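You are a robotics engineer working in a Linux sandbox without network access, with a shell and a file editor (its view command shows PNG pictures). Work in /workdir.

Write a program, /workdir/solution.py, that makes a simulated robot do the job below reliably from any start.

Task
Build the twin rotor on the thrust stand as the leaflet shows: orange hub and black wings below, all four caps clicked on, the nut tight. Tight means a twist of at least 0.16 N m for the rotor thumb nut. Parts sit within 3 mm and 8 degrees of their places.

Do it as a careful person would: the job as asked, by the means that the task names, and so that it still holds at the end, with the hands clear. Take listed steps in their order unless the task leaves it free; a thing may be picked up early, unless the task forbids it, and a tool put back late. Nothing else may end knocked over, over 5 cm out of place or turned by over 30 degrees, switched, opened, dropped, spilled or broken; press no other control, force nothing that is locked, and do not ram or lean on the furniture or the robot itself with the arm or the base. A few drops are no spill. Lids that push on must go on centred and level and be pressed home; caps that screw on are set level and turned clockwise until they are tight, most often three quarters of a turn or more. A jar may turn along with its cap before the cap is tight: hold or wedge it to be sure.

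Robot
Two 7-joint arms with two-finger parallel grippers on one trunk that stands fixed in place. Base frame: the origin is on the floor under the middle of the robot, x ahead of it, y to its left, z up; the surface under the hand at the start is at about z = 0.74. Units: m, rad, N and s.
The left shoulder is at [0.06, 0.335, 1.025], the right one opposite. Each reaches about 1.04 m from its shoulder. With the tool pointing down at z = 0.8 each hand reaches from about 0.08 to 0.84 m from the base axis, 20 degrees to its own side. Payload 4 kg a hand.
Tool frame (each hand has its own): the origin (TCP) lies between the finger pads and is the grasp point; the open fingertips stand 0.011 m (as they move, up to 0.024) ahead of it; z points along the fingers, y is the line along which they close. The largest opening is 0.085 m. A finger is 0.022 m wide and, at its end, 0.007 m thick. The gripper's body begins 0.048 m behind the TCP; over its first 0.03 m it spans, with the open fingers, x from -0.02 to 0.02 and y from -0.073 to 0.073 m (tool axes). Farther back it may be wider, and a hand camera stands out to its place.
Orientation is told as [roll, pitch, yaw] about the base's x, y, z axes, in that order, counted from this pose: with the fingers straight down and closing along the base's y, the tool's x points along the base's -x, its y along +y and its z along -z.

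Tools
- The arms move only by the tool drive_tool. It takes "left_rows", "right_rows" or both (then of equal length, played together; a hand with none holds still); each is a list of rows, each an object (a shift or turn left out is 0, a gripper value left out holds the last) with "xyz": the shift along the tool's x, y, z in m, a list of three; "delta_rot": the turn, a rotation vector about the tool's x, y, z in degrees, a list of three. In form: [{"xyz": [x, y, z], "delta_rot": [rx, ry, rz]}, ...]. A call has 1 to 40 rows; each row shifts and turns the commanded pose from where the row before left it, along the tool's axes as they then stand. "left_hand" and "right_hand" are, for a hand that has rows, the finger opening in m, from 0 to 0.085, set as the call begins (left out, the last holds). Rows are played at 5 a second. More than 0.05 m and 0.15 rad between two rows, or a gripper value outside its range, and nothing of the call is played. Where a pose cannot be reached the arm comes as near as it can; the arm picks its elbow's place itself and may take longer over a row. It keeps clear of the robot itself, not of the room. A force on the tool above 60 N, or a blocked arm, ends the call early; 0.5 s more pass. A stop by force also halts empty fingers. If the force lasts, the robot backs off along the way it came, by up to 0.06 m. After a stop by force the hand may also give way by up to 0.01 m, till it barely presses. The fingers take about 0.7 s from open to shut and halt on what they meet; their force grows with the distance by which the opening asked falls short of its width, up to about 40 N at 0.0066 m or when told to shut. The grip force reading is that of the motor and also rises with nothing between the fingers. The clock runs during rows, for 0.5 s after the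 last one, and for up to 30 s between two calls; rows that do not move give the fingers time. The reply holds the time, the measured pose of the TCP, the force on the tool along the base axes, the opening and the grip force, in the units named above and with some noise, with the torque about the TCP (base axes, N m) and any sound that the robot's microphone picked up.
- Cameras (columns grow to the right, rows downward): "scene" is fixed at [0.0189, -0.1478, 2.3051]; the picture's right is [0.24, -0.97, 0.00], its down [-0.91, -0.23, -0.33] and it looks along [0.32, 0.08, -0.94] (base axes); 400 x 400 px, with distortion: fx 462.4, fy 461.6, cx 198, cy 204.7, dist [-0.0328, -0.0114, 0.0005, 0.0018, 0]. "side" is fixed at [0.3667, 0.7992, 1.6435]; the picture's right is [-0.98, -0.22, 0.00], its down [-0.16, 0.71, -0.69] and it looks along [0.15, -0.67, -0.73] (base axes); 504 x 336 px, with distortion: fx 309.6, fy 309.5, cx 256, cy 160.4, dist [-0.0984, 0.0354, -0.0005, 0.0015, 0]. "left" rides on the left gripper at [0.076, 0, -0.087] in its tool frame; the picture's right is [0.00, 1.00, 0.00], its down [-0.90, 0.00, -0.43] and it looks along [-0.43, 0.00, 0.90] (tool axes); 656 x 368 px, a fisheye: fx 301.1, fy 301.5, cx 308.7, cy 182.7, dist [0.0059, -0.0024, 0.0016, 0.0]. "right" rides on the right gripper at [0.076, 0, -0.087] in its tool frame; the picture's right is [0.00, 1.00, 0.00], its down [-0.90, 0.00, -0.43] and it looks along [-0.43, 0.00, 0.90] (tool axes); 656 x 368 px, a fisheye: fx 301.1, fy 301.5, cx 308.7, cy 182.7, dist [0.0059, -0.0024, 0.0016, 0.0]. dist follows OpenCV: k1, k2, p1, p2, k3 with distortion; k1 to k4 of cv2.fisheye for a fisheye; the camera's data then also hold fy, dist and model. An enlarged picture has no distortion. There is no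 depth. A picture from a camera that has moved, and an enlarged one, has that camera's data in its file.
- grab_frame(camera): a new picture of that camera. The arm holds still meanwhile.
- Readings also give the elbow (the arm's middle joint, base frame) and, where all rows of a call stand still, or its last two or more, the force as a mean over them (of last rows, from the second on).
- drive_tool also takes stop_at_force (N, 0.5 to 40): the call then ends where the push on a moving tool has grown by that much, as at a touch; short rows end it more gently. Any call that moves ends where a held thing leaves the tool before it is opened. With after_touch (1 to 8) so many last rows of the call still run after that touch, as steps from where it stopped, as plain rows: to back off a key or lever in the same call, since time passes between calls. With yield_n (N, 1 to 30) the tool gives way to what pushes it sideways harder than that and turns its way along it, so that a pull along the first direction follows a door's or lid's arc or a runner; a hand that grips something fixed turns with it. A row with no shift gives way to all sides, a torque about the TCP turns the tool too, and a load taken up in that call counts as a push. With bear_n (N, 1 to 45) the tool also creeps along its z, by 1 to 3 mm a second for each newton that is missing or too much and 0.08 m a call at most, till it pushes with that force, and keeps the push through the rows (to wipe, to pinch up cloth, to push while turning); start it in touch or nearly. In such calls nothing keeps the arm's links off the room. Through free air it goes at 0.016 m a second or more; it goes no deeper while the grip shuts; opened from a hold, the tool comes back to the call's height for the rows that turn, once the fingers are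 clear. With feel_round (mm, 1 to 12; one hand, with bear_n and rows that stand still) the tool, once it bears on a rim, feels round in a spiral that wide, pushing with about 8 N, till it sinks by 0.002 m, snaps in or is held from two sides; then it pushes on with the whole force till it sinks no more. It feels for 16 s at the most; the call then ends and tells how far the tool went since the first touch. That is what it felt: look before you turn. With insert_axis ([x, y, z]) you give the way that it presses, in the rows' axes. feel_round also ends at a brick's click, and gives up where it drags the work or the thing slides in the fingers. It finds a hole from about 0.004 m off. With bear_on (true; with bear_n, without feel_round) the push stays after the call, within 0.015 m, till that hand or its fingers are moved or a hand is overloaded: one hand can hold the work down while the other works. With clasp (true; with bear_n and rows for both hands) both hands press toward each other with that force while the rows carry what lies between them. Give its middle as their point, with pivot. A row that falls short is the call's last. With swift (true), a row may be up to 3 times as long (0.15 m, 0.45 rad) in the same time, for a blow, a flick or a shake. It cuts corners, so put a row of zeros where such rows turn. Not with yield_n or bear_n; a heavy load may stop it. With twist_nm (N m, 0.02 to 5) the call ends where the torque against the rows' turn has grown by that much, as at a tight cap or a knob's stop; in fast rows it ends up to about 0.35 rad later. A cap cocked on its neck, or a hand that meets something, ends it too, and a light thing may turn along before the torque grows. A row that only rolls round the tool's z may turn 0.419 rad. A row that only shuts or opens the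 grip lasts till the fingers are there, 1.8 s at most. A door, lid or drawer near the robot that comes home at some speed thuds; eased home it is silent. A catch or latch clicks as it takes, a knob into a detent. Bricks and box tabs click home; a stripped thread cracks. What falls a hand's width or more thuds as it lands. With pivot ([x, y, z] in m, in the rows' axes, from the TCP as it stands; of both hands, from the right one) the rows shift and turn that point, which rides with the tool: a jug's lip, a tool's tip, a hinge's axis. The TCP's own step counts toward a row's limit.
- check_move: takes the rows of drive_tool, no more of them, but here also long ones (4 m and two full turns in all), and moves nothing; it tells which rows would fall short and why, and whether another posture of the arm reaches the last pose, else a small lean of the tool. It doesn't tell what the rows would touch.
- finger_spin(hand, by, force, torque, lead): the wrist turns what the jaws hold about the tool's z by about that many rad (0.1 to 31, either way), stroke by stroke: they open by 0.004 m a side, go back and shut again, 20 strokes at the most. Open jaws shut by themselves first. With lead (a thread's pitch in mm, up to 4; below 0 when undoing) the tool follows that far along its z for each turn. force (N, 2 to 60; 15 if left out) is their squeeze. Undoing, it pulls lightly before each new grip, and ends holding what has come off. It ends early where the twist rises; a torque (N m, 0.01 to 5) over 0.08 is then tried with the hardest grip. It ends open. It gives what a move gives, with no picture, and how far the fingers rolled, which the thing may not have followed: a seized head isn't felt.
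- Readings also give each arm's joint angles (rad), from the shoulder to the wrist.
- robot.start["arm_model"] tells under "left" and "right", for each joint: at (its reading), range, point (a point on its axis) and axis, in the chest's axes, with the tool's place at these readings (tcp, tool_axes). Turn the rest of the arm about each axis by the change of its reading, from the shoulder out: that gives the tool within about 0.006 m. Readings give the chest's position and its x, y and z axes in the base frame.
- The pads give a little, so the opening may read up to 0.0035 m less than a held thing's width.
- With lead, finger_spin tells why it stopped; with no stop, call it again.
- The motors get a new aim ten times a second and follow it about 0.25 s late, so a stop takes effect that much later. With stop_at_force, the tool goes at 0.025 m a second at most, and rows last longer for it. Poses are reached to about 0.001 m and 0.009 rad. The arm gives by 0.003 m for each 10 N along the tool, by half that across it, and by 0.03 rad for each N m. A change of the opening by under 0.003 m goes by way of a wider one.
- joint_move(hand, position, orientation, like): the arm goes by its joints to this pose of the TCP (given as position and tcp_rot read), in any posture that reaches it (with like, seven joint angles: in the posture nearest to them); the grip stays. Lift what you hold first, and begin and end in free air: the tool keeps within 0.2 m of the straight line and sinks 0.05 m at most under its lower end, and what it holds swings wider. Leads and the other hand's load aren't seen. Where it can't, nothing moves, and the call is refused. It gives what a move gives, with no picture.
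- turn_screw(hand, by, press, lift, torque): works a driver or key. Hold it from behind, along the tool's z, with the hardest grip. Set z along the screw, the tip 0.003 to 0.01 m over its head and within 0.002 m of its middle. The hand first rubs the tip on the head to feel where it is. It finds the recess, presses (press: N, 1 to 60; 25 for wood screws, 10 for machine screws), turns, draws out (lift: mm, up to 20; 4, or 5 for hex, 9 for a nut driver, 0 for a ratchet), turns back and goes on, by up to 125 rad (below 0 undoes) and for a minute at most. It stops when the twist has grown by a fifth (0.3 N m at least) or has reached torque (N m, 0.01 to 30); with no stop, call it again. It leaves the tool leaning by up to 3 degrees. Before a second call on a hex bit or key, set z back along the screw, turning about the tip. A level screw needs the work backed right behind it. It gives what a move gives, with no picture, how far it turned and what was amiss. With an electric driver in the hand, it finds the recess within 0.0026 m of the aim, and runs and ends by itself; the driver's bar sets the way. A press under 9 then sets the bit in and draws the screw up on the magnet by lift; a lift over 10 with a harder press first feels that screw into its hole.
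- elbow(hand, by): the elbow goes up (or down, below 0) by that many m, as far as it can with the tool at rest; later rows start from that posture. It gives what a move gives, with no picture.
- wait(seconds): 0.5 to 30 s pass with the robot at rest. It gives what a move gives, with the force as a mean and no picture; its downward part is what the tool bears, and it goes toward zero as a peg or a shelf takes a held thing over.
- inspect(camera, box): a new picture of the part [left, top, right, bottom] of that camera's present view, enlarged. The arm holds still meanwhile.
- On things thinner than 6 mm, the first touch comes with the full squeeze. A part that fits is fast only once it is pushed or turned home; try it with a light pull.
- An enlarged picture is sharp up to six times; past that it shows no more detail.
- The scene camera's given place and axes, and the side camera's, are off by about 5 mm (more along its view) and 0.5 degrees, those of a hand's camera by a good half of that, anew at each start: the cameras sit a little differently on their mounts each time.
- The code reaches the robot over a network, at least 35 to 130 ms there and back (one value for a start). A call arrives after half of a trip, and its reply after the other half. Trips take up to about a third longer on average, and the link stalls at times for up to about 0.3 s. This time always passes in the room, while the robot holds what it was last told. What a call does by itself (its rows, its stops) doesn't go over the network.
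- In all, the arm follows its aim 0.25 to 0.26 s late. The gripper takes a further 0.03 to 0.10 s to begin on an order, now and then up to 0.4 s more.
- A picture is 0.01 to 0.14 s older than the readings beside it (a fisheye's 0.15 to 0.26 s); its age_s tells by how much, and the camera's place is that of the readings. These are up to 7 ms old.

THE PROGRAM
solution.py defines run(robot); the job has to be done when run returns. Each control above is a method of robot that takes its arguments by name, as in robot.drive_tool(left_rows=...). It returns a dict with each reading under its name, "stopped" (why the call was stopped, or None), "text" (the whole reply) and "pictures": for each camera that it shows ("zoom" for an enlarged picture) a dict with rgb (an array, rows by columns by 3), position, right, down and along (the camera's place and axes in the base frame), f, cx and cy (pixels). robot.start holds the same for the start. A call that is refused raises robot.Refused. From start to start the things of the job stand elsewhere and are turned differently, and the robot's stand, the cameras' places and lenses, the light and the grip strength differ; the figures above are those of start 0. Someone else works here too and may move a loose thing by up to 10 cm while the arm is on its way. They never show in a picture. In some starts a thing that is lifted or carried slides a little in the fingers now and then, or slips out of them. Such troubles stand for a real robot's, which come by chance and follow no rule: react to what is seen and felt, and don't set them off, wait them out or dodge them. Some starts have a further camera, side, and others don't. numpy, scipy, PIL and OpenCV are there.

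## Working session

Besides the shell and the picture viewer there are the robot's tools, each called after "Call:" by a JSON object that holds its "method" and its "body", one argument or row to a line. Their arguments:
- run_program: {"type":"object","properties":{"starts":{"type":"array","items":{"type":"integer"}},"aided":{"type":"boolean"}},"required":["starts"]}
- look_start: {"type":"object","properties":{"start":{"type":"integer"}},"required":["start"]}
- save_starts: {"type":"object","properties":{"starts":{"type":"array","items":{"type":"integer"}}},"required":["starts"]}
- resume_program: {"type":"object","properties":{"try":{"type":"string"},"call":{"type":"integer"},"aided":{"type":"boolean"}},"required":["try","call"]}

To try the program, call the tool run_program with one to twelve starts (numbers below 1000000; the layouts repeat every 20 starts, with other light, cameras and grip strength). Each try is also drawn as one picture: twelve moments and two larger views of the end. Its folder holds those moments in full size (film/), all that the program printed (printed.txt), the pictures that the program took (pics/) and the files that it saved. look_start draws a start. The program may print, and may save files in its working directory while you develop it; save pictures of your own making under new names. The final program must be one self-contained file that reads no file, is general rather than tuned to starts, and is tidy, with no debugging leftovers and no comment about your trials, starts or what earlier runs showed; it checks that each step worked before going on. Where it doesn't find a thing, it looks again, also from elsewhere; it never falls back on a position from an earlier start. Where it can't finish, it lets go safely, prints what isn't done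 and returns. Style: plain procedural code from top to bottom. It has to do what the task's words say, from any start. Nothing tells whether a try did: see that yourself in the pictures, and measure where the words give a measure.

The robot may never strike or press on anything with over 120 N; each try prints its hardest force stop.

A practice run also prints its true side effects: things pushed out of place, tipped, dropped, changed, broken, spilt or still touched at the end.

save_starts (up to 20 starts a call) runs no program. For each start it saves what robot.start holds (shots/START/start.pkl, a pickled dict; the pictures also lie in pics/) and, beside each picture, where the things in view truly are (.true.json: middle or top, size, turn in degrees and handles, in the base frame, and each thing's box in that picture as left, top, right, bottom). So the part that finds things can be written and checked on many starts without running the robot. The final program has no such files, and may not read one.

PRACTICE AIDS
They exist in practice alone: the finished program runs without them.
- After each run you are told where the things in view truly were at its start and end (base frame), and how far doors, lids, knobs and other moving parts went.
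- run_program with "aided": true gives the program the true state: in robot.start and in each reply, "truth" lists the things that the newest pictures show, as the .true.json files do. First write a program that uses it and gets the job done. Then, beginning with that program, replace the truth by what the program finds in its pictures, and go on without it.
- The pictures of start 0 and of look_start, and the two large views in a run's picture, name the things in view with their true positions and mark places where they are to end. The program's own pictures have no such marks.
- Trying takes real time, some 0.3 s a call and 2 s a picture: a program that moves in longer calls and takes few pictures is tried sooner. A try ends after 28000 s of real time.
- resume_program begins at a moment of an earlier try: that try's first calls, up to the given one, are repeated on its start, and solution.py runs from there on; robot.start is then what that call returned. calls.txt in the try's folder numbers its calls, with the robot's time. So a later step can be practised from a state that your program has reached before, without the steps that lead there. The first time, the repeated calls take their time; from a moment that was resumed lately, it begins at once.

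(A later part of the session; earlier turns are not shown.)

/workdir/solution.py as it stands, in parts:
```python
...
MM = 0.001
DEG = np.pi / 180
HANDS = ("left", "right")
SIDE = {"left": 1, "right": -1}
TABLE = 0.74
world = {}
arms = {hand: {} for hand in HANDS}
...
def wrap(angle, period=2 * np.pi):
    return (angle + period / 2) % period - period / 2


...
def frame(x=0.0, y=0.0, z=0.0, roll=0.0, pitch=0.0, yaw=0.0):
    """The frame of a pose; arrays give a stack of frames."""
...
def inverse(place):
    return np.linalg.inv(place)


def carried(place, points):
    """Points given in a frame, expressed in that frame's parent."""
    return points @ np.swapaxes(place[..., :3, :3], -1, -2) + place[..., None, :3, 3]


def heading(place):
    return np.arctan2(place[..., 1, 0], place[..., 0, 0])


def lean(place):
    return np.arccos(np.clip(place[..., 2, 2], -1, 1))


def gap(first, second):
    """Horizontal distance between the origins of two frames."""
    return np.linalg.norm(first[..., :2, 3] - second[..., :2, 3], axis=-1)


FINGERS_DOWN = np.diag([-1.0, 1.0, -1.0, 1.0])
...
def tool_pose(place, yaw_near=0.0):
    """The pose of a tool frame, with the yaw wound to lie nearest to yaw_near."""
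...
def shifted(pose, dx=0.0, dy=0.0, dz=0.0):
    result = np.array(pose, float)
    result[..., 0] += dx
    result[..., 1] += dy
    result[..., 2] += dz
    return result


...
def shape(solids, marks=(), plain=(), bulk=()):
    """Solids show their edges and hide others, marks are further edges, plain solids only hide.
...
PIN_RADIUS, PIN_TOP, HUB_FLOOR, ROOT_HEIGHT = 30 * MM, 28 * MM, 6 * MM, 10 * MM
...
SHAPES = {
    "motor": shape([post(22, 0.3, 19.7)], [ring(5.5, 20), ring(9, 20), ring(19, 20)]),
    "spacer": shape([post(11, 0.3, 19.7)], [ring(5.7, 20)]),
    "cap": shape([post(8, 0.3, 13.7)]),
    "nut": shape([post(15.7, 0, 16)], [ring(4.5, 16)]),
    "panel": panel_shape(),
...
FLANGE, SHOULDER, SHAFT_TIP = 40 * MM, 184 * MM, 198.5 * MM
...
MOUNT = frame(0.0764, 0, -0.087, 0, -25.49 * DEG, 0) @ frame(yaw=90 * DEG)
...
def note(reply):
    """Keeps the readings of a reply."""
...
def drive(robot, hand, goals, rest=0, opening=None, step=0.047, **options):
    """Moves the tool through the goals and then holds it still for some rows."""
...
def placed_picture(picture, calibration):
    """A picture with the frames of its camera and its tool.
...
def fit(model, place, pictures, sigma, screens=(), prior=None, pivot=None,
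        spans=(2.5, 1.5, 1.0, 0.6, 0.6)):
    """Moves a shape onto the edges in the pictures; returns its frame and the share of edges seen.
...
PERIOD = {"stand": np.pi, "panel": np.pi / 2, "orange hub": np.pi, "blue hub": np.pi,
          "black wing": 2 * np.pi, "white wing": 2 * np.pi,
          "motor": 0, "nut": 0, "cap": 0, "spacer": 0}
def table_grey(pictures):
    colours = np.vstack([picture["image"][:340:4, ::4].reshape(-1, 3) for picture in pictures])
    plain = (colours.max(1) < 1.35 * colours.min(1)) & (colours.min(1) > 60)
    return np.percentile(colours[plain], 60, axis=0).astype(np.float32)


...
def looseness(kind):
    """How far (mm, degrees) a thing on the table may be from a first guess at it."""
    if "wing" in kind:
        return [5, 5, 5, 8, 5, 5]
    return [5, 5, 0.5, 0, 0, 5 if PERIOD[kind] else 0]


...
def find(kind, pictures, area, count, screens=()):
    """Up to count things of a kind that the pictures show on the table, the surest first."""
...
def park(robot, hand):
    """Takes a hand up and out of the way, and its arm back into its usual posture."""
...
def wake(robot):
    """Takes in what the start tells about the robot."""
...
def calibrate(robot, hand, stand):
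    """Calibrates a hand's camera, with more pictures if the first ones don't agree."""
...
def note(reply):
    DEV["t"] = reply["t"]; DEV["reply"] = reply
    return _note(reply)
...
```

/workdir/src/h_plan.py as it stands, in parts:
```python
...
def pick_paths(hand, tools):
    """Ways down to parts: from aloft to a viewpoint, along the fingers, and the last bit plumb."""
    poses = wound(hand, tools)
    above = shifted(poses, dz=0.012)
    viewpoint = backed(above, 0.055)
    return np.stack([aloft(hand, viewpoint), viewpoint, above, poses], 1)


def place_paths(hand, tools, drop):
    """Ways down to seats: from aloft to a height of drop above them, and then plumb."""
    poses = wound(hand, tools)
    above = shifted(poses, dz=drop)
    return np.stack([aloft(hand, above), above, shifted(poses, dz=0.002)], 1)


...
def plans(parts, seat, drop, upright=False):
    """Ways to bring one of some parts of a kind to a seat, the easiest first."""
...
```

View /workdir/mont.png

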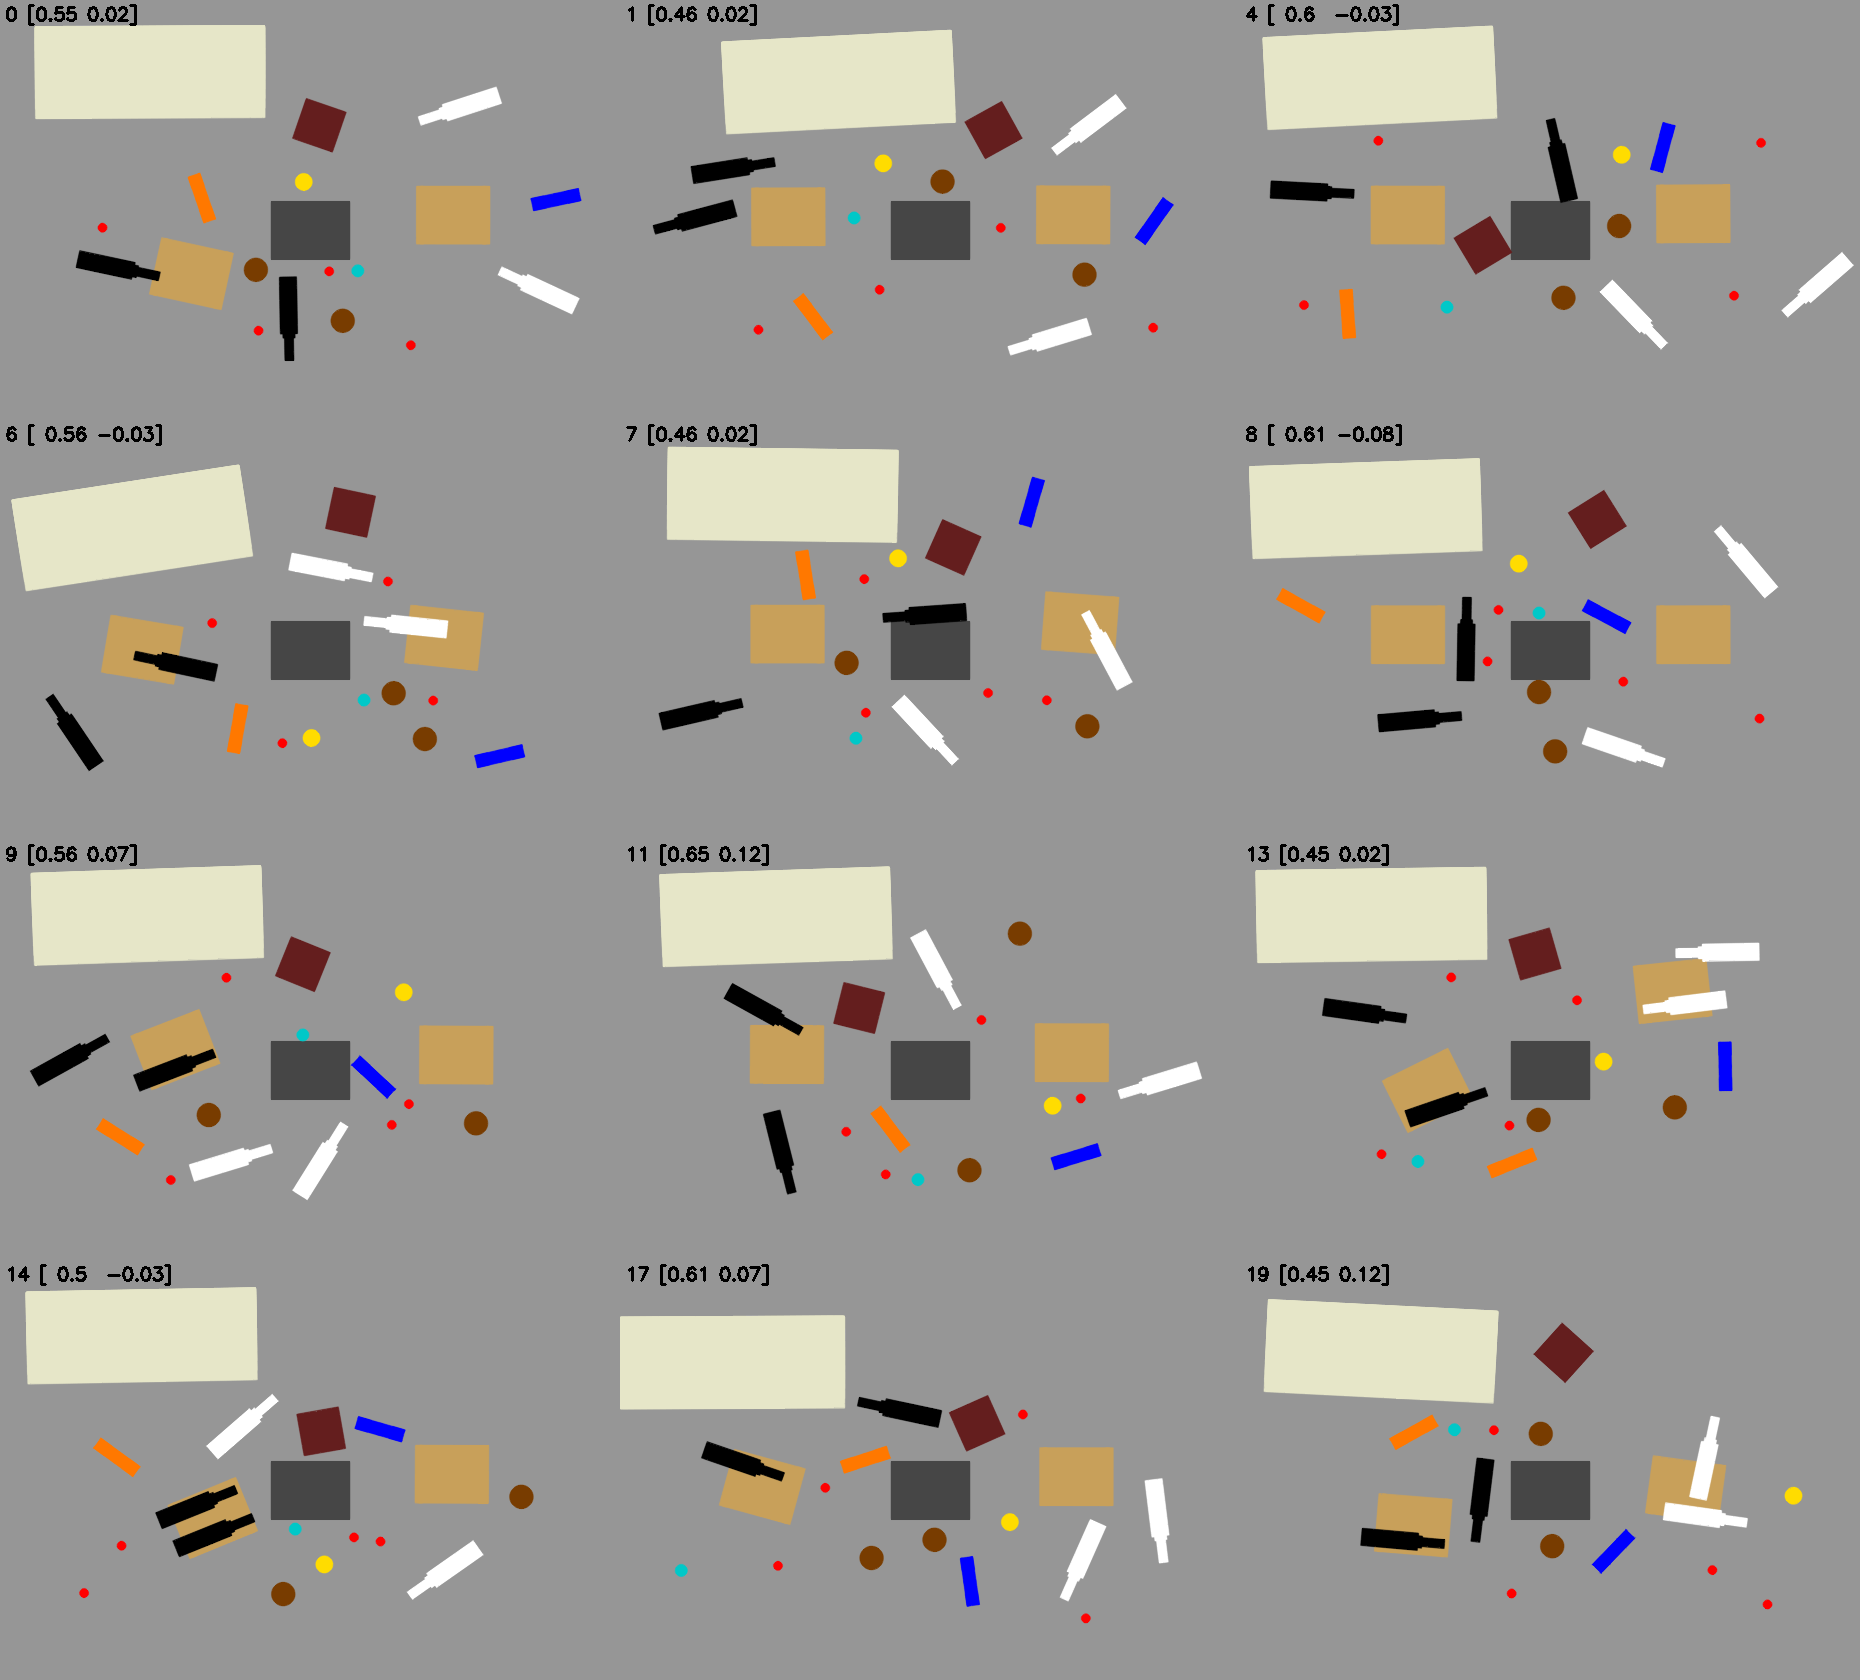

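```bash
cd /workdir && cat > src/i_work.py <<'E'


# ---------------------------------------------------------------- taking stock

PARTS = {"panel": 1, "orange hub": 1, "blue hub": 1, "motor": 2, "black wing": 2, "white wing": 2,
         "nut": 1, "cap": 4, "spacer": 1}
# Viewpoints of the left hand, mirrored for the right: x, y, pitch and yaw (degrees).
SURVEY = [(0.38, 0.40, 0, 90), (0.62, 0.40, 0, 90), (0.62, 0.10, 0, 90), (0.38, 0.10, 0, 90),
          (0.40, 0.25, -40, 25)]


def survey(robot, hand):
    pictures = []
    for x, y, pitch, yaw in SURVEY:
        drive(robot, hand, [np.array([x, y * SIDE[hand], 1.07, 0, pitch * DEG, yaw * DEG * SIDE[hand]])],
              rest=2)
        pictures.append(snap(robot, hand, (arms[hand]["tool"] @ MOUNT @ [0, 0, 1, 1])[:3], 1))
    arms[hand].setdefault("grey", table_grey(pictures[:-1]))
    park(robot, hand)
    return pictures


def screens_of(things):
    return [(SHAPES[thing["kind"]]["solids"], thing["place"]) for thing in things]


def screens_near(thing):
    return screens_of(other for other in world["things"] if other is not thing
                      and other["kind"] != "wall" and gap(other["place"], thing["place"]) < 0.3)


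def loose(kind):
    return [thing for thing in world["things"] if thing["kind"] == kind and not thing.get("mounted")]


def take_stock(robot):
    """Finds the stand, calibrates both cameras on it, and finds all else."""
    pictures = survey(robot, "left") + survey(robot, "right")
    world["things"] = find("stand", pictures, [(0.3, 0.85), (-0.3, 0.3)], 1)
    for hand in HANDS:
        calibrate(robot, hand, world["things"][0]["place"])
        park(robot, hand)
        log(hand, arms[hand]["calibration"] * 1000, fmt(arms[hand]["stand"]))  # dev
    x, y = np.mean([arm["stand"][:2, 3] for arm in arms.values()], 0)
    stand = world["stand"] = frame(x, y, TABLE, yaw=wrap(heading(arms["left"]["stand"]), np.pi))
    pictures = [placed_picture(picture, arms[picture["hand"]]["calibration"]) for picture in pictures]
    area = [(x - 0.28, x + 0.39), (y - 0.62, y + 0.6)]
    things = [{"kind": "stand", "place": stand, "mounted": True}, {"kind": "wall", "place": stand}]
    things += find("leaflet", pictures, [(x + 0.05, x + 0.39), area[1]], 1)
    screens = screens_of(things)
    things += find("rest", pictures, area, 2, screens)
    for kind, count in PARTS.items():
        things += find(kind, pictures, area, count, screens)
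    world["things"] = things
    log("; ".join("%s %.2f" % (t["kind"], t.get("score", 1)) for t in things[2:]))  # dev


# ---------------------------------------------------------------- picking up

def settle(robot, hand, goal, tolerance=0.15 * MM):
    """Brings the tool exactly to a pose close by."""
    trace = []  # dev
    for _ in range(6):
        miss = goal - arms[hand]["pose"]
        trace.append("%.2f/%.1f" % (np.linalg.norm(miss[:3]) * 1000, np.linalg.norm(miss[3:]) * 1000))  # dev
        if np.linalg.norm(miss[:3]) < tolerance and np.linalg.norm(miss[3:]) < 0.004:
            break
        drive(robot, hand, [goal], rest=1)
    detail("   settle", *trace)  # dev


def pose_near(hand, tool):
    return tool_pose(tool, arms[hand]["pose"][5])


def size_of(kind):
    """The middle of a part in its own frame, and the radius of a ball about that which holds it."""
    corners = SHAPES[kind]["corners"]
    return corners.mean(0), np.linalg.norm(np.ptp(corners, axis=0)) / 2


def portrait(robot, hand, kind, place, margin=0.012):
    centre, radius = size_of(kind)
    return snap(robot, hand, carried(place, centre[None])[0], radius + margin)


def pick_up(robot, plan):
    """Picks a part up; returns its frame in the tool's, or None if that didn't work."""
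    hand, part, grip = plan["hand"], plan["part"], plan["picked"] @ plan["grip"]
    kind, arm = part["kind"], arms[hand]
    high, viewpoint, _, _ = pick_paths(hand, (part["place"] @ grip)[None])[0]
    pictures = []
    for pose in (high, viewpoint):
        drive(robot, hand, [pose], rest=3, opening=0.085 if pose is high else plan["opening"])
        pictures.append(portrait(robot, hand, kind, part["place"]))
    place, share = fit(SHAPES[kind], part["place"], pictures, looseness(kind), screens_near(part),
                       spans=(4, 2.5, 1.5, 1, 0.6, 0.6))
    detail("   seen", fmt(place), "%.2f" % share, "moved", fmt(inverse(part["place"]) @ place))  # dev
    if share < 0.5:
        return None
    part["place"] = place
    high, viewpoint, above, goal = pick_paths(hand, (place @ grip)[None])[0]
    drive(robot, hand, [above], stop_at_force=5)
    settle(robot, hand, above, 0.4 * MM)
    if drive(robot, hand, [goal], step=0.003, stop_at_force=5)["stopped"]:
        detail("   stopped", DEV["reply"]["stopped"])  # dev
        drive(robot, hand, [above, viewpoint])
        return None
    settle(robot, hand, goal, 0.3 * MM)
    before = arm["tool"]
    drive(robot, hand, [], rest=3, opening=0.0)
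    detail("   shut", "%.1f" % (arm["width"] * 1000), arm["force"], DEV["reply"][hand + "_grip_force"], fmt(inverse(before) @ arm["tool"]))  # dev
    held = inverse(arm["tool"]) @ place @ plan["picked"]
    held[1, 3] = 0.0
    drive(robot, hand, [above], step=0.006)
    drive(robot, hand, [viewpoint, high])
    if not holding(hand, kind):
        return None
    world["things"].remove(part) if False else None
    world["things"] = [thing for thing in world["things"] if thing is not part]
    return held


def holding(hand, kind):
    return -4.5 * MM < arms[hand]["width"] - WIDTH[kind] < 2 * MM


# ---------------------------------------------------------------- putting on

def measure_held(picture, kind, held):
    """The frame of a held part in the tool's, from a picture, and the share of its edges seen."""
    tool = picture["tool"]
    expected = tool @ held
    across = np.arctan2(held[1, 0], held[1, 1])
    pivot = expected @ frame(yaw=-across)
    place, share = fit(SHAPES[kind], expected, [picture],
                       [1.5, 0.7, 0.1, 0.3, 0.4, 3 if PERIOD[kind] else 0], pivot=pivot,
                       spans=(2, 1.2, 0.8, 0.5, 0.5))
    detail("   held", fmt(inverse(expected) @ place), "%.2f" % share)  # dev
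    free, free_share = fit(SHAPES[kind], place, [picture], [5, 1, 5, 2, 8, 3 if PERIOD[kind] else 0], pivot=pivot, prior=expected, spans=(1.2, 0.8, 0.5, 0.5))  # dev
    detail("   free", fmt(inverse(expected) @ free), "%.2f" % free_share)  # dev
    return inverse(picture["reading"]) @ place, share


def measure_hub(picture, hub, extra=()):
    place, share = fit(SHAPES[hub["kind"]], hub["place"], [picture], [0.4, 0.4, 0.05, 0, 0, 2],
                       screens_near(hub) + list(extra), spans=(2, 1.2, 0.8, 0.5, 0.5))
    detail("   hub", fmt(inverse(hub["place"]) @ place), "%.2f" % share)  # dev
    if share > 0.5:
        change = place @ inverse(hub["place"])
        for thing in world["things"]:
            if thing is hub or thing.get("on") is hub:
                thing["place"] = change @ thing["place"]


def height_over(hand, held, seat):
    return (arms[hand]["tool"] @ held)[2, 3] - seat[2, 3]


def lower(robot, hand, held, seat, height, step, force):
    """Lowers a held part plumb to a height over its seat; tells whether something stopped it."""
    goal = shifted(arms[hand]["pose"], dz=height - height_over(hand, held, seat))
    reply = drive(robot, hand, [goal], step=step, stop_at_force=force)
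    detail("   lower to %.1f:" % (height * 1000), fmt(inverse(seat) @ arms[hand]["tool"] @ held), arms[hand]["force"], (reply["stopped"] or "")[:60], sounds(reply))  # dev
    return bool(reply["stopped"])


def feel_in(robot, hand, held, seat, force=10):
    down = arms[hand]["tool"][:3, :3].T @ [0, 0, -1]
    reply = drive(robot, hand, [], rest=2, bear_n=force, feel_round=3, insert_axis=down.tolist())
    detail("   feel:", fmt(inverse(seat) @ arms[hand]["tool"] @ held), arms[hand]["force"], reply["text"][:400])  # dev


def put_on(robot, plan, held, base, local, drop):
    hand, part = plan["hand"], plan["part"]
    kind, arm = part["kind"], arms[hand]
    local = local @ plan["placed"]
    high, hover, _ = place_paths(hand, (base["place"] @ local @ inverse(held))[None], drop)[0]
    drive(robot, hand, [high])
    drive(robot, hand, [hover], rest=3)
    if not holding(hand, kind):
        return False
    centre, radius = size_of(kind)
    if base["kind"] == "stand":
        picture = portrait(robot, hand, kind, arm["tool"] @ held)
    else:
        picture = snap(robot, hand, (base["place"] @ local)[:3, 3] + [0, 0, 0.015], 0.06)
    held, share = measure_held(picture, kind, held)
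    if base["kind"] != "stand":
        measure_hub(picture, base, [(SHAPES[kind]["solids"], arm["tool"] @ held)])
    seat = base["place"] @ local
    entry = drop - 0.008
    settle(robot, hand, pose_near(hand, seat @ frame(z=entry + 0.003) @ inverse(held)))
    if kind == "nut":
        lower(robot, hand, held, seat, entry - 0.004, 0.001, 4)
        for _ in range(4):
            reply = note(robot.finger_spin(hand=hand, by=31, force=15, torque=0.25, lead=1.25))
            detail("   spin", fmt(inverse(seat) @ arms[hand]["tool"] @ held), reply["text"][:600])  # dev
            if height_over(hand, held, seat) < 0.002:
                break
    else:
        past = entry - (0.021 if base["kind"] == "stand" else 0.005)
        if lower(robot, hand, held, seat, max(past, 0.003), 0.001, 4):
            feel_in(robot, hand, held, seat)
        if height_over(hand, held, seat) > 0.008:
            lower(robot, hand, held, seat, 0.004, 0.005, 10)
        lower(robot, hand, held, seat, -0.012 if kind == "cap" else -0.003, 0.001, 25 if kind == "cap" else 5)
        if height_over(hand, held, seat) > 0.0025:
            log("   NOT SEATED")  # dev
            portrait(robot, hand, kind, arm["tool"] @ held)  # dev
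            return False
        drive(robot, hand, [shifted(arm["pose"], dz=0.0003 * max(0, arm["force"][2] - 1))])
    part.update(place=seat, mounted=True, on=base)
    world["things"].append(part)
    reply = drive(robot, hand, [], rest=3, opening=WIDTH[kind] + 0.008)
    drive(robot, hand, [shifted(arm["pose"], dz=0.04)], rest=3, step=0.02)
    picture = snap(robot, hand, seat[:3, 3] + [0, 0, 0.01], 0.07)
    place, share = fit(SHAPES[kind], seat, [picture], [0.5, 0.5, 3, 0, 3 if "wing" in kind else 0, 3 if PERIOD[kind] else 0],
                       screens_near(part))
    detail("   after", fmt(inverse(seat) @ place), "%.2f" % share)  # dev
    if "hub" in kind:
        measure_hub(picture, part)
    elif base["kind"] != "stand":
        measure_hub(picture, base)
    drive(robot, hand, [hover if hover[2] > arm["pose"][2] else arm["pose"], high])
    return True


def do_step(robot, kind, base_kind, local):
    base = next(thing for thing in world["things"] if thing["kind"] == base_kind)
    drop = (SHAFT_TIP if base_kind == "stand" else PIN_TOP) - local[2, 3] + 0.008
    options = plans(loose(kind), base["place"] @ local, drop, kind == "nut")
    if not options:
        log(kind, "NO PLAN")  # dev
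        return False
    plan = options[0]
    log(kind, describe(plan))  # dev
    held = pick_up(robot, plan)
    if held is None or not put_on(robot, plan, held, base, local, drop):
        return False
    park(robot, plan["hand"])
    return True


def build(robot, first=0):
    for index in range(first, len(STEPS)):
        checkpoint(index)  # dev
        if not do_step(robot, *STEPS[index]):
            print("Not done from here on:", STEPS[index][0])
            return


def run(robot):
    wake(robot)
    for hand in HANDS:
        park(robot, hand)
    take_stock(robot)
    build(robot)
E
sed -i '/if False else None/d' src/i_work.py
cat > hooks.py <<'E'


# ================================================================ DEV HOOKS
import pickle, time, re, copy
np.set_printoptions(precision=2, suppress=True, linewidth=170)
T0 = time.time()
DEV = {"n": 0, "t": 0, "calls": 0}
def fmt(T):
    return '[%.1f %.1f %.1f | %.1f %.1f %.1f]' % (*(T[:3,3]*1000), *Rotation.from_matrix(T[:3,:3]).as_euler('xyz',degrees=True))
_snap, _run = snap, run
class Proxy:
    def __init__(self, robot): self._r = robot; self.start = robot.start; self.Refused = robot.Refused
    def __getattr__(self, name):
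        def call(**kw):
            DEV["calls"] += 1
            try: r = getattr(self._r, name)(**kw)
            except self._r.Refused as e:
                detail("REFUSED", name, e); raise
            if "t" in r: DEV["t"] = r["t"]; DEV["reply"] = r
            with open("replies.txt", "a") as f:
                f.write("%d %s %s\n%s\n" % (DEV["calls"], name, {k: (len(v) if k.endswith("rows") else v) for k, v in kw.items()}, r.get("text")))
            return r
        return call
def sounds(reply):
    return " ".join(l for l in reply["text"].splitlines() if re.search("sound|click|thud|crack|microphone|heard", l))
def snap(robot, hand, point, radius):
    p = _snap(robot, hand, point, radius)
    DEV["n"] += 1
    q = {k: v for k, v in p.items() if k not in ("tones", "image")}
    q["png"] = cv2.imencode(".png", p["image"][:, :, ::-1])[1]; q["t"] = DEV["t"]
    q["calibration"] = arms[hand]["calibration"].copy(); q["things"] = world.get("things"); q["grey"] = arms[hand].get("grey")
    pickle.dump(q, open("s%03d.pkl" % DEV["n"], "wb"))
    p["n"] = DEV["n"]
    return p
def detail(*a):
    with open("detail.txt", "a") as f: print("[%.0f/%.0f c%d #%d]" % (DEV["t"], time.time() - T0, DEV["calls"], DEV["n"]), *a, file=f)
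def log(*a):
    detail(*a)
def describe(pl):
    G = pl['grip']; t = lean(G @ FINGERS_DOWN) / DEG * (1 if G[2, 0] <= 1e-6 else -1)
    return '%s tilt %+.0f cost %.1f from %s' % (pl['hand'], t, pl['cost'], fmt(pl["part"]["place"]))
def checkpoint(index):
    A = {h: dict(a, lens=dict(a["lens"], rgb=np.zeros(a["lens"]["rgb"].shape[:2] + (0,)))) for h, a in arms.items()}
    pickle.dump((world, A, DEV["calls"], DEV["n"]), open("state%02d.pkl" % index, "wb"))
    detail("checkpoint", index)
def restore(robot, blob):
    W, A, DEV["calls"], DEV["n"] = pickle.loads(blob)
    world.update(W)
    for h in HANDS: arms[h].update(A[h])
    return Proxy(robot)
def run(robot):
    _run(Proxy(robot))
    print("sim %.0f s, real %.0f s, %d pictures" % (DEV["t"], time.time() - T0, DEV["n"]))
E
cat > mk.sh <<'E'
#!/bin/bash
cd /workdir
if [ $# -eq 0 ]; then cat src/*.py | grep -v '# dev$' > solution.py; else cat src/*.py "$@" > solution.py; fi
python -m py_compile solution.py && wc -l solution.py
E
./mk.sh hooks.py
```

```text
1357 solution.py
```

Call:
{"method": "run_program", "body": {
  "starts": [19,0,1,6]
}}

```text
start 19: the program ran to its end; ended at 719 s after 410 calls; force stops 0; side effects: none; picture: runs/012_start19/film.png
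truly, at the start (base frame, m): ring motor middle [0.563, 0.137, 0.75], turned 94.0 degrees; orange rotor hub middle [0.566, 0.381, 0.757], turned 119.0 degrees; black rotor wing middle [0.358, 0.402, 0.751], turned 85.0 degrees; black rotor wing middle [0.435, 0.253, 0.744], turned -7.0 degrees; spacer sleeve middle [0.571, 0.303, 0.75], turned 21.0 degrees; ring motor middle [0.347, 0.115, 0.75], turned 117.0 degrees; blue rotor hub middle [0.337, -0.003, 0.757], turned -44.0 degrees; white rotor wing middle [0.517, -0.182, 0.746], turned 168.0 degrees; white rotor wing middle [0.403, -0.18, 0.751], turned 82.0 degrees; solar panel middle [0.719, 0.093, 0.748], turned 48.0 degrees; pin cap middle [0.57, 0.227, 0.747], turned -136.0 degrees; pin cap middle [0.256, 0.193, 0.747], turned -128.0 degrees; pin cap middle [0.301, -0.193, 0.747], turned -25.0 degrees; pin cap middle [0.235, -0.299, 0.747], turned -44.0 degrees; rotor thumb nut middle [0.444, -0.349, 0.748], turned 35.0 degrees; wing rest middle [0.458, -0.141, 0.745], turned -98.0 degrees
truly, at the end (base frame, m): ring motor middle [0.455, 0.12, 0.864], turned 99.0 degrees; orange rotor hub middle [0.455, 0.12, 0.817], turned 90.0 degrees; black rotor wing middle [0.456, 0.02, 0.811], turned -89.0 degrees; black rotor wing middle [0.455, 0.22, 0.811], turned 90.0 degrees; spacer sleeve middle [0.455, 0.12, 0.844], turned -10.0 degrees; ring motor middle [0.455, 0.12, 0.79], turned 118.0 degrees; blue rotor hub middle [0.455, 0.12, 0.891], turned 0.0 degrees; white rotor wing middle [0.516, -0.182, 0.746], turned 169.0 degrees; white rotor wing middle [0.403, -0.18, 0.751], turned 82.0 degrees; solar panel middle [0.719, 0.093, 0.748], turned 48.0 degrees; pin cap middle [0.455, 0.15, 0.825], turned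 -166.0 degrees; pin cap middle [0.455, 0.09, 0.825], turned -129.0 degrees; pin cap middle [0.301, -0.193, 0.747], turned -25.0 degrees; pin cap middle [0.235, -0.299, 0.747], turned -44.0 degrees; rotor thumb nut middle [0.444, -0.349, 0.748], turned 35.0 degrees; wing rest middle [0.458, -0.141, 0.745], turned -98.0 degrees
Not done from here on: white wing
sim 719 s, real 1352 s, 58 pictures

start 0: the program ran to its end; ended at 255 s after 118 calls; force stops 0; side effects: rt hub low is still touched; picture: runs/012_start0/film.png
truly, at the start (base frame, m): ring motor middle [0.381, -0.043, 0.75], turned 1.0 degrees; orange rotor hub middle [0.617, 0.228, 0.757], turned 19.0 degrees; black rotor wing middle [0.385, 0.061, 0.744], turned 1.0 degrees; black rotor wing middle [0.483, 0.388, 0.746], turned 78.0 degrees; spacer sleeve middle [0.477, -0.072, 0.75], turned 12.0 degrees; ring motor middle [0.479, 0.124, 0.75], turned 113.0 degrees; blue rotor hub middle [0.614, -0.453, 0.757], turned 102.0 degrees; white rotor wing middle [0.443, -0.418, 0.744], turned -115.0 degrees; white rotor wing middle [0.79, -0.267, 0.744], turned -72.0 degrees; solar panel middle [0.757, 0.002, 0.748], turned -19.0 degrees; pin cap middle [0.56, 0.419, 0.747], turned 77.0 degrees; pin cap middle [0.362, 0.119, 0.747], turned -121.0 degrees; pin cap middle [0.334, -0.174, 0.747], turned 17.0 degrees; pin cap middle [0.476, -0.017, 0.747], turned -136.0 degrees; rotor thumb nut middle [0.648, 0.032, 0.748], turned -130.0 degrees; wing rest middle [0.47, 0.249, 0.745], turned 78.0 degrees
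truly, at the end (base frame, m): ring motor middle [0.555, 0.02, 0.79], turned 0.0 degrees; orange rotor hub middle [0.563, 0.058, 0.922], turned 73.0 degrees; black rotor wing middle [0.385, 0.061, 0.744], turned 1.0 degrees; black rotor wing middle [0.483, 0.388, 0.746], turned 78.0 degrees; spacer sleeve middle [0.477, -0.072, 0.75], turned 12.0 degrees; ring motor middle [0.479, 0.124, 0.75], turned 113.0 degrees; blue rotor hub middle [0.614, -0.453, 0.757], turned 102.0 degrees; white rotor wing middle [0.443, -0.418, 0.744], turned -115.0 degrees; white rotor wing middle [0.79, -0.267, 0.744], turned -72.0 degrees; solar panel middle [0.757, 0.002, 0.748], turned -19.0 degrees; pin cap middle [0.56, 0.419, 0.747], turned 77.0 degrees; pin cap middle [0.362, 0.119, 0.747], turned -121.0 degrees; pin cap middle [0.334, -0.174, 0.747], turned 17.0 degrees; pin cap middle [0.476, -0.017, 0.747], turned -136.0 degrees; rotor thumb nut middle [0.648, 0.032, 0.748], turned -130.0 degrees; wing rest middle [0.47, 0.249, 0.745], turned 78.0 degrees
Not done from here on: orange hub
sim 255 s, real 446 s, 28 pictures

start 1: the program ran to its end; ended at 303 s after 156 calls; force stops 0; side effects: rt wing low1 is still touched; picture: runs/012_start1/film.png
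truly, at the start (base frame, m): ring motor middle [0.55, -0.002, 0.75], turned 149.0 degrees; orange rotor hub middle [0.29, 0.247, 0.757], turned 37.0 degrees; black rotor wing middle [0.478, 0.475, 0.744], turned -75.0 degrees; black rotor wing middle [0.575, 0.4, 0.744], turned 99.0 degrees; spacer sleeve middle [0.48, 0.168, 0.75], turned 140.0 degrees; ring motor middle [0.371, -0.275, 0.75], turned -89.0 degrees; blue rotor hub middle [0.474, -0.409, 0.757], turned -35.0 degrees; white rotor wing middle [0.656, -0.281, 0.744], turned -53.0 degrees; white rotor wing middle [0.248, -0.207, 0.744], turned -73.0 degrees; solar panel middle [0.649, -0.1, 0.748], turned -61.0 degrees; pin cap middle [0.342, 0.119, 0.747], turned 18.0 degrees; pin cap middle [0.265, 0.352, 0.747], turned -111.0 degrees; pin cap middle [0.461, -0.114, 0.747], turned 0.0 degrees; pin cap middle [0.269, -0.407, 0.747], turned -61.0 degrees; rotor thumb nut middle [0.585, 0.112, 0.748], turned -107.0 degrees; wing rest middle [0.485, 0.295, 0.745], turned 90.0 degrees
truly, at the end (base frame, m): ring motor middle [0.55, -0.002, 0.75], turned 149.0 degrees; orange rotor hub middle [0.455, 0.02, 0.817], turned 96.0 degrees; black rotor wing middle [0.478, 0.475, 0.744], turned -75.0 degrees; black rotor wing middle [0.451, 0.121, 0.818], turned 91.0 degrees; spacer sleeve middle [0.48, 0.168, 0.75], turned 140.0 degrees; ring motor middle [0.455, 0.02, 0.79], turned -14.0 degrees; blue rotor hub middle [0.474, -0.409, 0.757], turned -35.0 degrees; white rotor wing middle [0.656, -0.281, 0.744], turned -53.0 degrees; white rotor wing middle [0.248, -0.207, 0.744], turned -73.0 degrees; solar panel middle [0.649, -0.1, 0.748], turned -61.0 degrees; pin cap middle [0.342, 0.119, 0.747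], turned 18.0 degrees; pin cap middle [0.265, 0.352, 0.747], turned -111.0 degrees; pin cap middle [0.461, -0.114, 0.747], turned 0.0 degrees; pin cap middle [0.269, -0.407, 0.747], turned -61.0 degrees; rotor thumb nut middle [0.585, 0.112, 0.748], turned -107.0 degrees; wing rest middle [0.485, 0.295, 0.745], turned 90.0 degrees
Not done from here on: black wing
sim 302 s, real 540 s, 32 pictures

start 6: the program ran to its end; ended at 264 s after 122 calls; force stops 0; side effects: rt hub low is still touched; picture: runs/012_start6/film.png
truly, at the start (base frame, m): ring motor middle [0.387, -0.246, 0.75], turned 159.0 degrees; orange rotor hub middle [0.407, 0.114, 0.757], turned -10.0 degrees; black rotor wing middle [0.402, 0.431, 0.744], turned -146.0 degrees; black rotor wing middle [0.531, 0.234, 0.748], turned -102.0 degrees; spacer sleeve middle [0.462, -0.129, 0.75], turned -108.0 degrees; ring motor middle [0.475, -0.186, 0.75], turned 16.0 degrees; blue rotor hub middle [0.354, -0.39, 0.757], turned -77.0 degrees; white rotor wing middle [0.606, -0.209, 0.746], turned -96.0 degrees; white rotor wing middle [0.713, -0.066, 0.744], turned 79.0 degrees; solar panel middle [0.823, -0.103, 0.748], turned 78.0 degrees; pin cap middle [0.61, 0.163, 0.747], turned 122.0 degrees; pin cap middle [0.379, 0.028, 0.747], turned -81.0 degrees; pin cap middle [0.461, -0.262, 0.747], turned -6.0 degrees; pin cap middle [0.69, -0.175, 0.747], turned 21.0 degrees; rotor thumb nut middle [0.389, -0.028, 0.748], turned 42.0 degrees; wing rest middle [0.556, 0.294, 0.745], turned 80.0 degrees
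truly, at the end (base frame, m): ring motor middle [0.555, -0.03, 0.79], turned 159.0 degrees; orange rotor hub middle [0.54, -0.021, 0.94], turned 76.0 degrees; black rotor wing middle [0.402, 0.431, 0.744], turned -146.0 degrees; black rotor wing middle [0.531, 0.234, 0.748], turned -102.0 degrees; spacer sleeve middle [0.462, -0.129, 0.75], turned -108.0 degrees; ring motor middle [0.475, -0.186, 0.75], turned 16.0 degrees; blue rotor hub middle [0.354, -0.39, 0.757], turned -77.0 degrees; white rotor wing middle [0.606, -0.209, 0.746], turned -96.0 degrees; white rotor wing middle [0.713, -0.066, 0.744], turned 79.0 degrees; solar panel middle [0.823, -0.103, 0.748], turned 78.0 degrees; pin cap middle [0.61, 0.163, 0.747], turned 122.0 degrees; pin cap middle [0.379, 0.028, 0.747], turned -81.0 degrees; pin cap middle [0.461, -0.262, 0.747], turned -6.0 degrees; pin cap middle [0.69, -0.175, 0.747], turned 21.0 degrees; rotor thumb nut middle [0.389, -0.028, 0.748], turned 42.0 degrees; wing rest middle [0.583, -0.287, 0.745], turned -96.0 degrees
Not done from here on: orange hub
sim 264 s, real 449 s, 28 pictures
```

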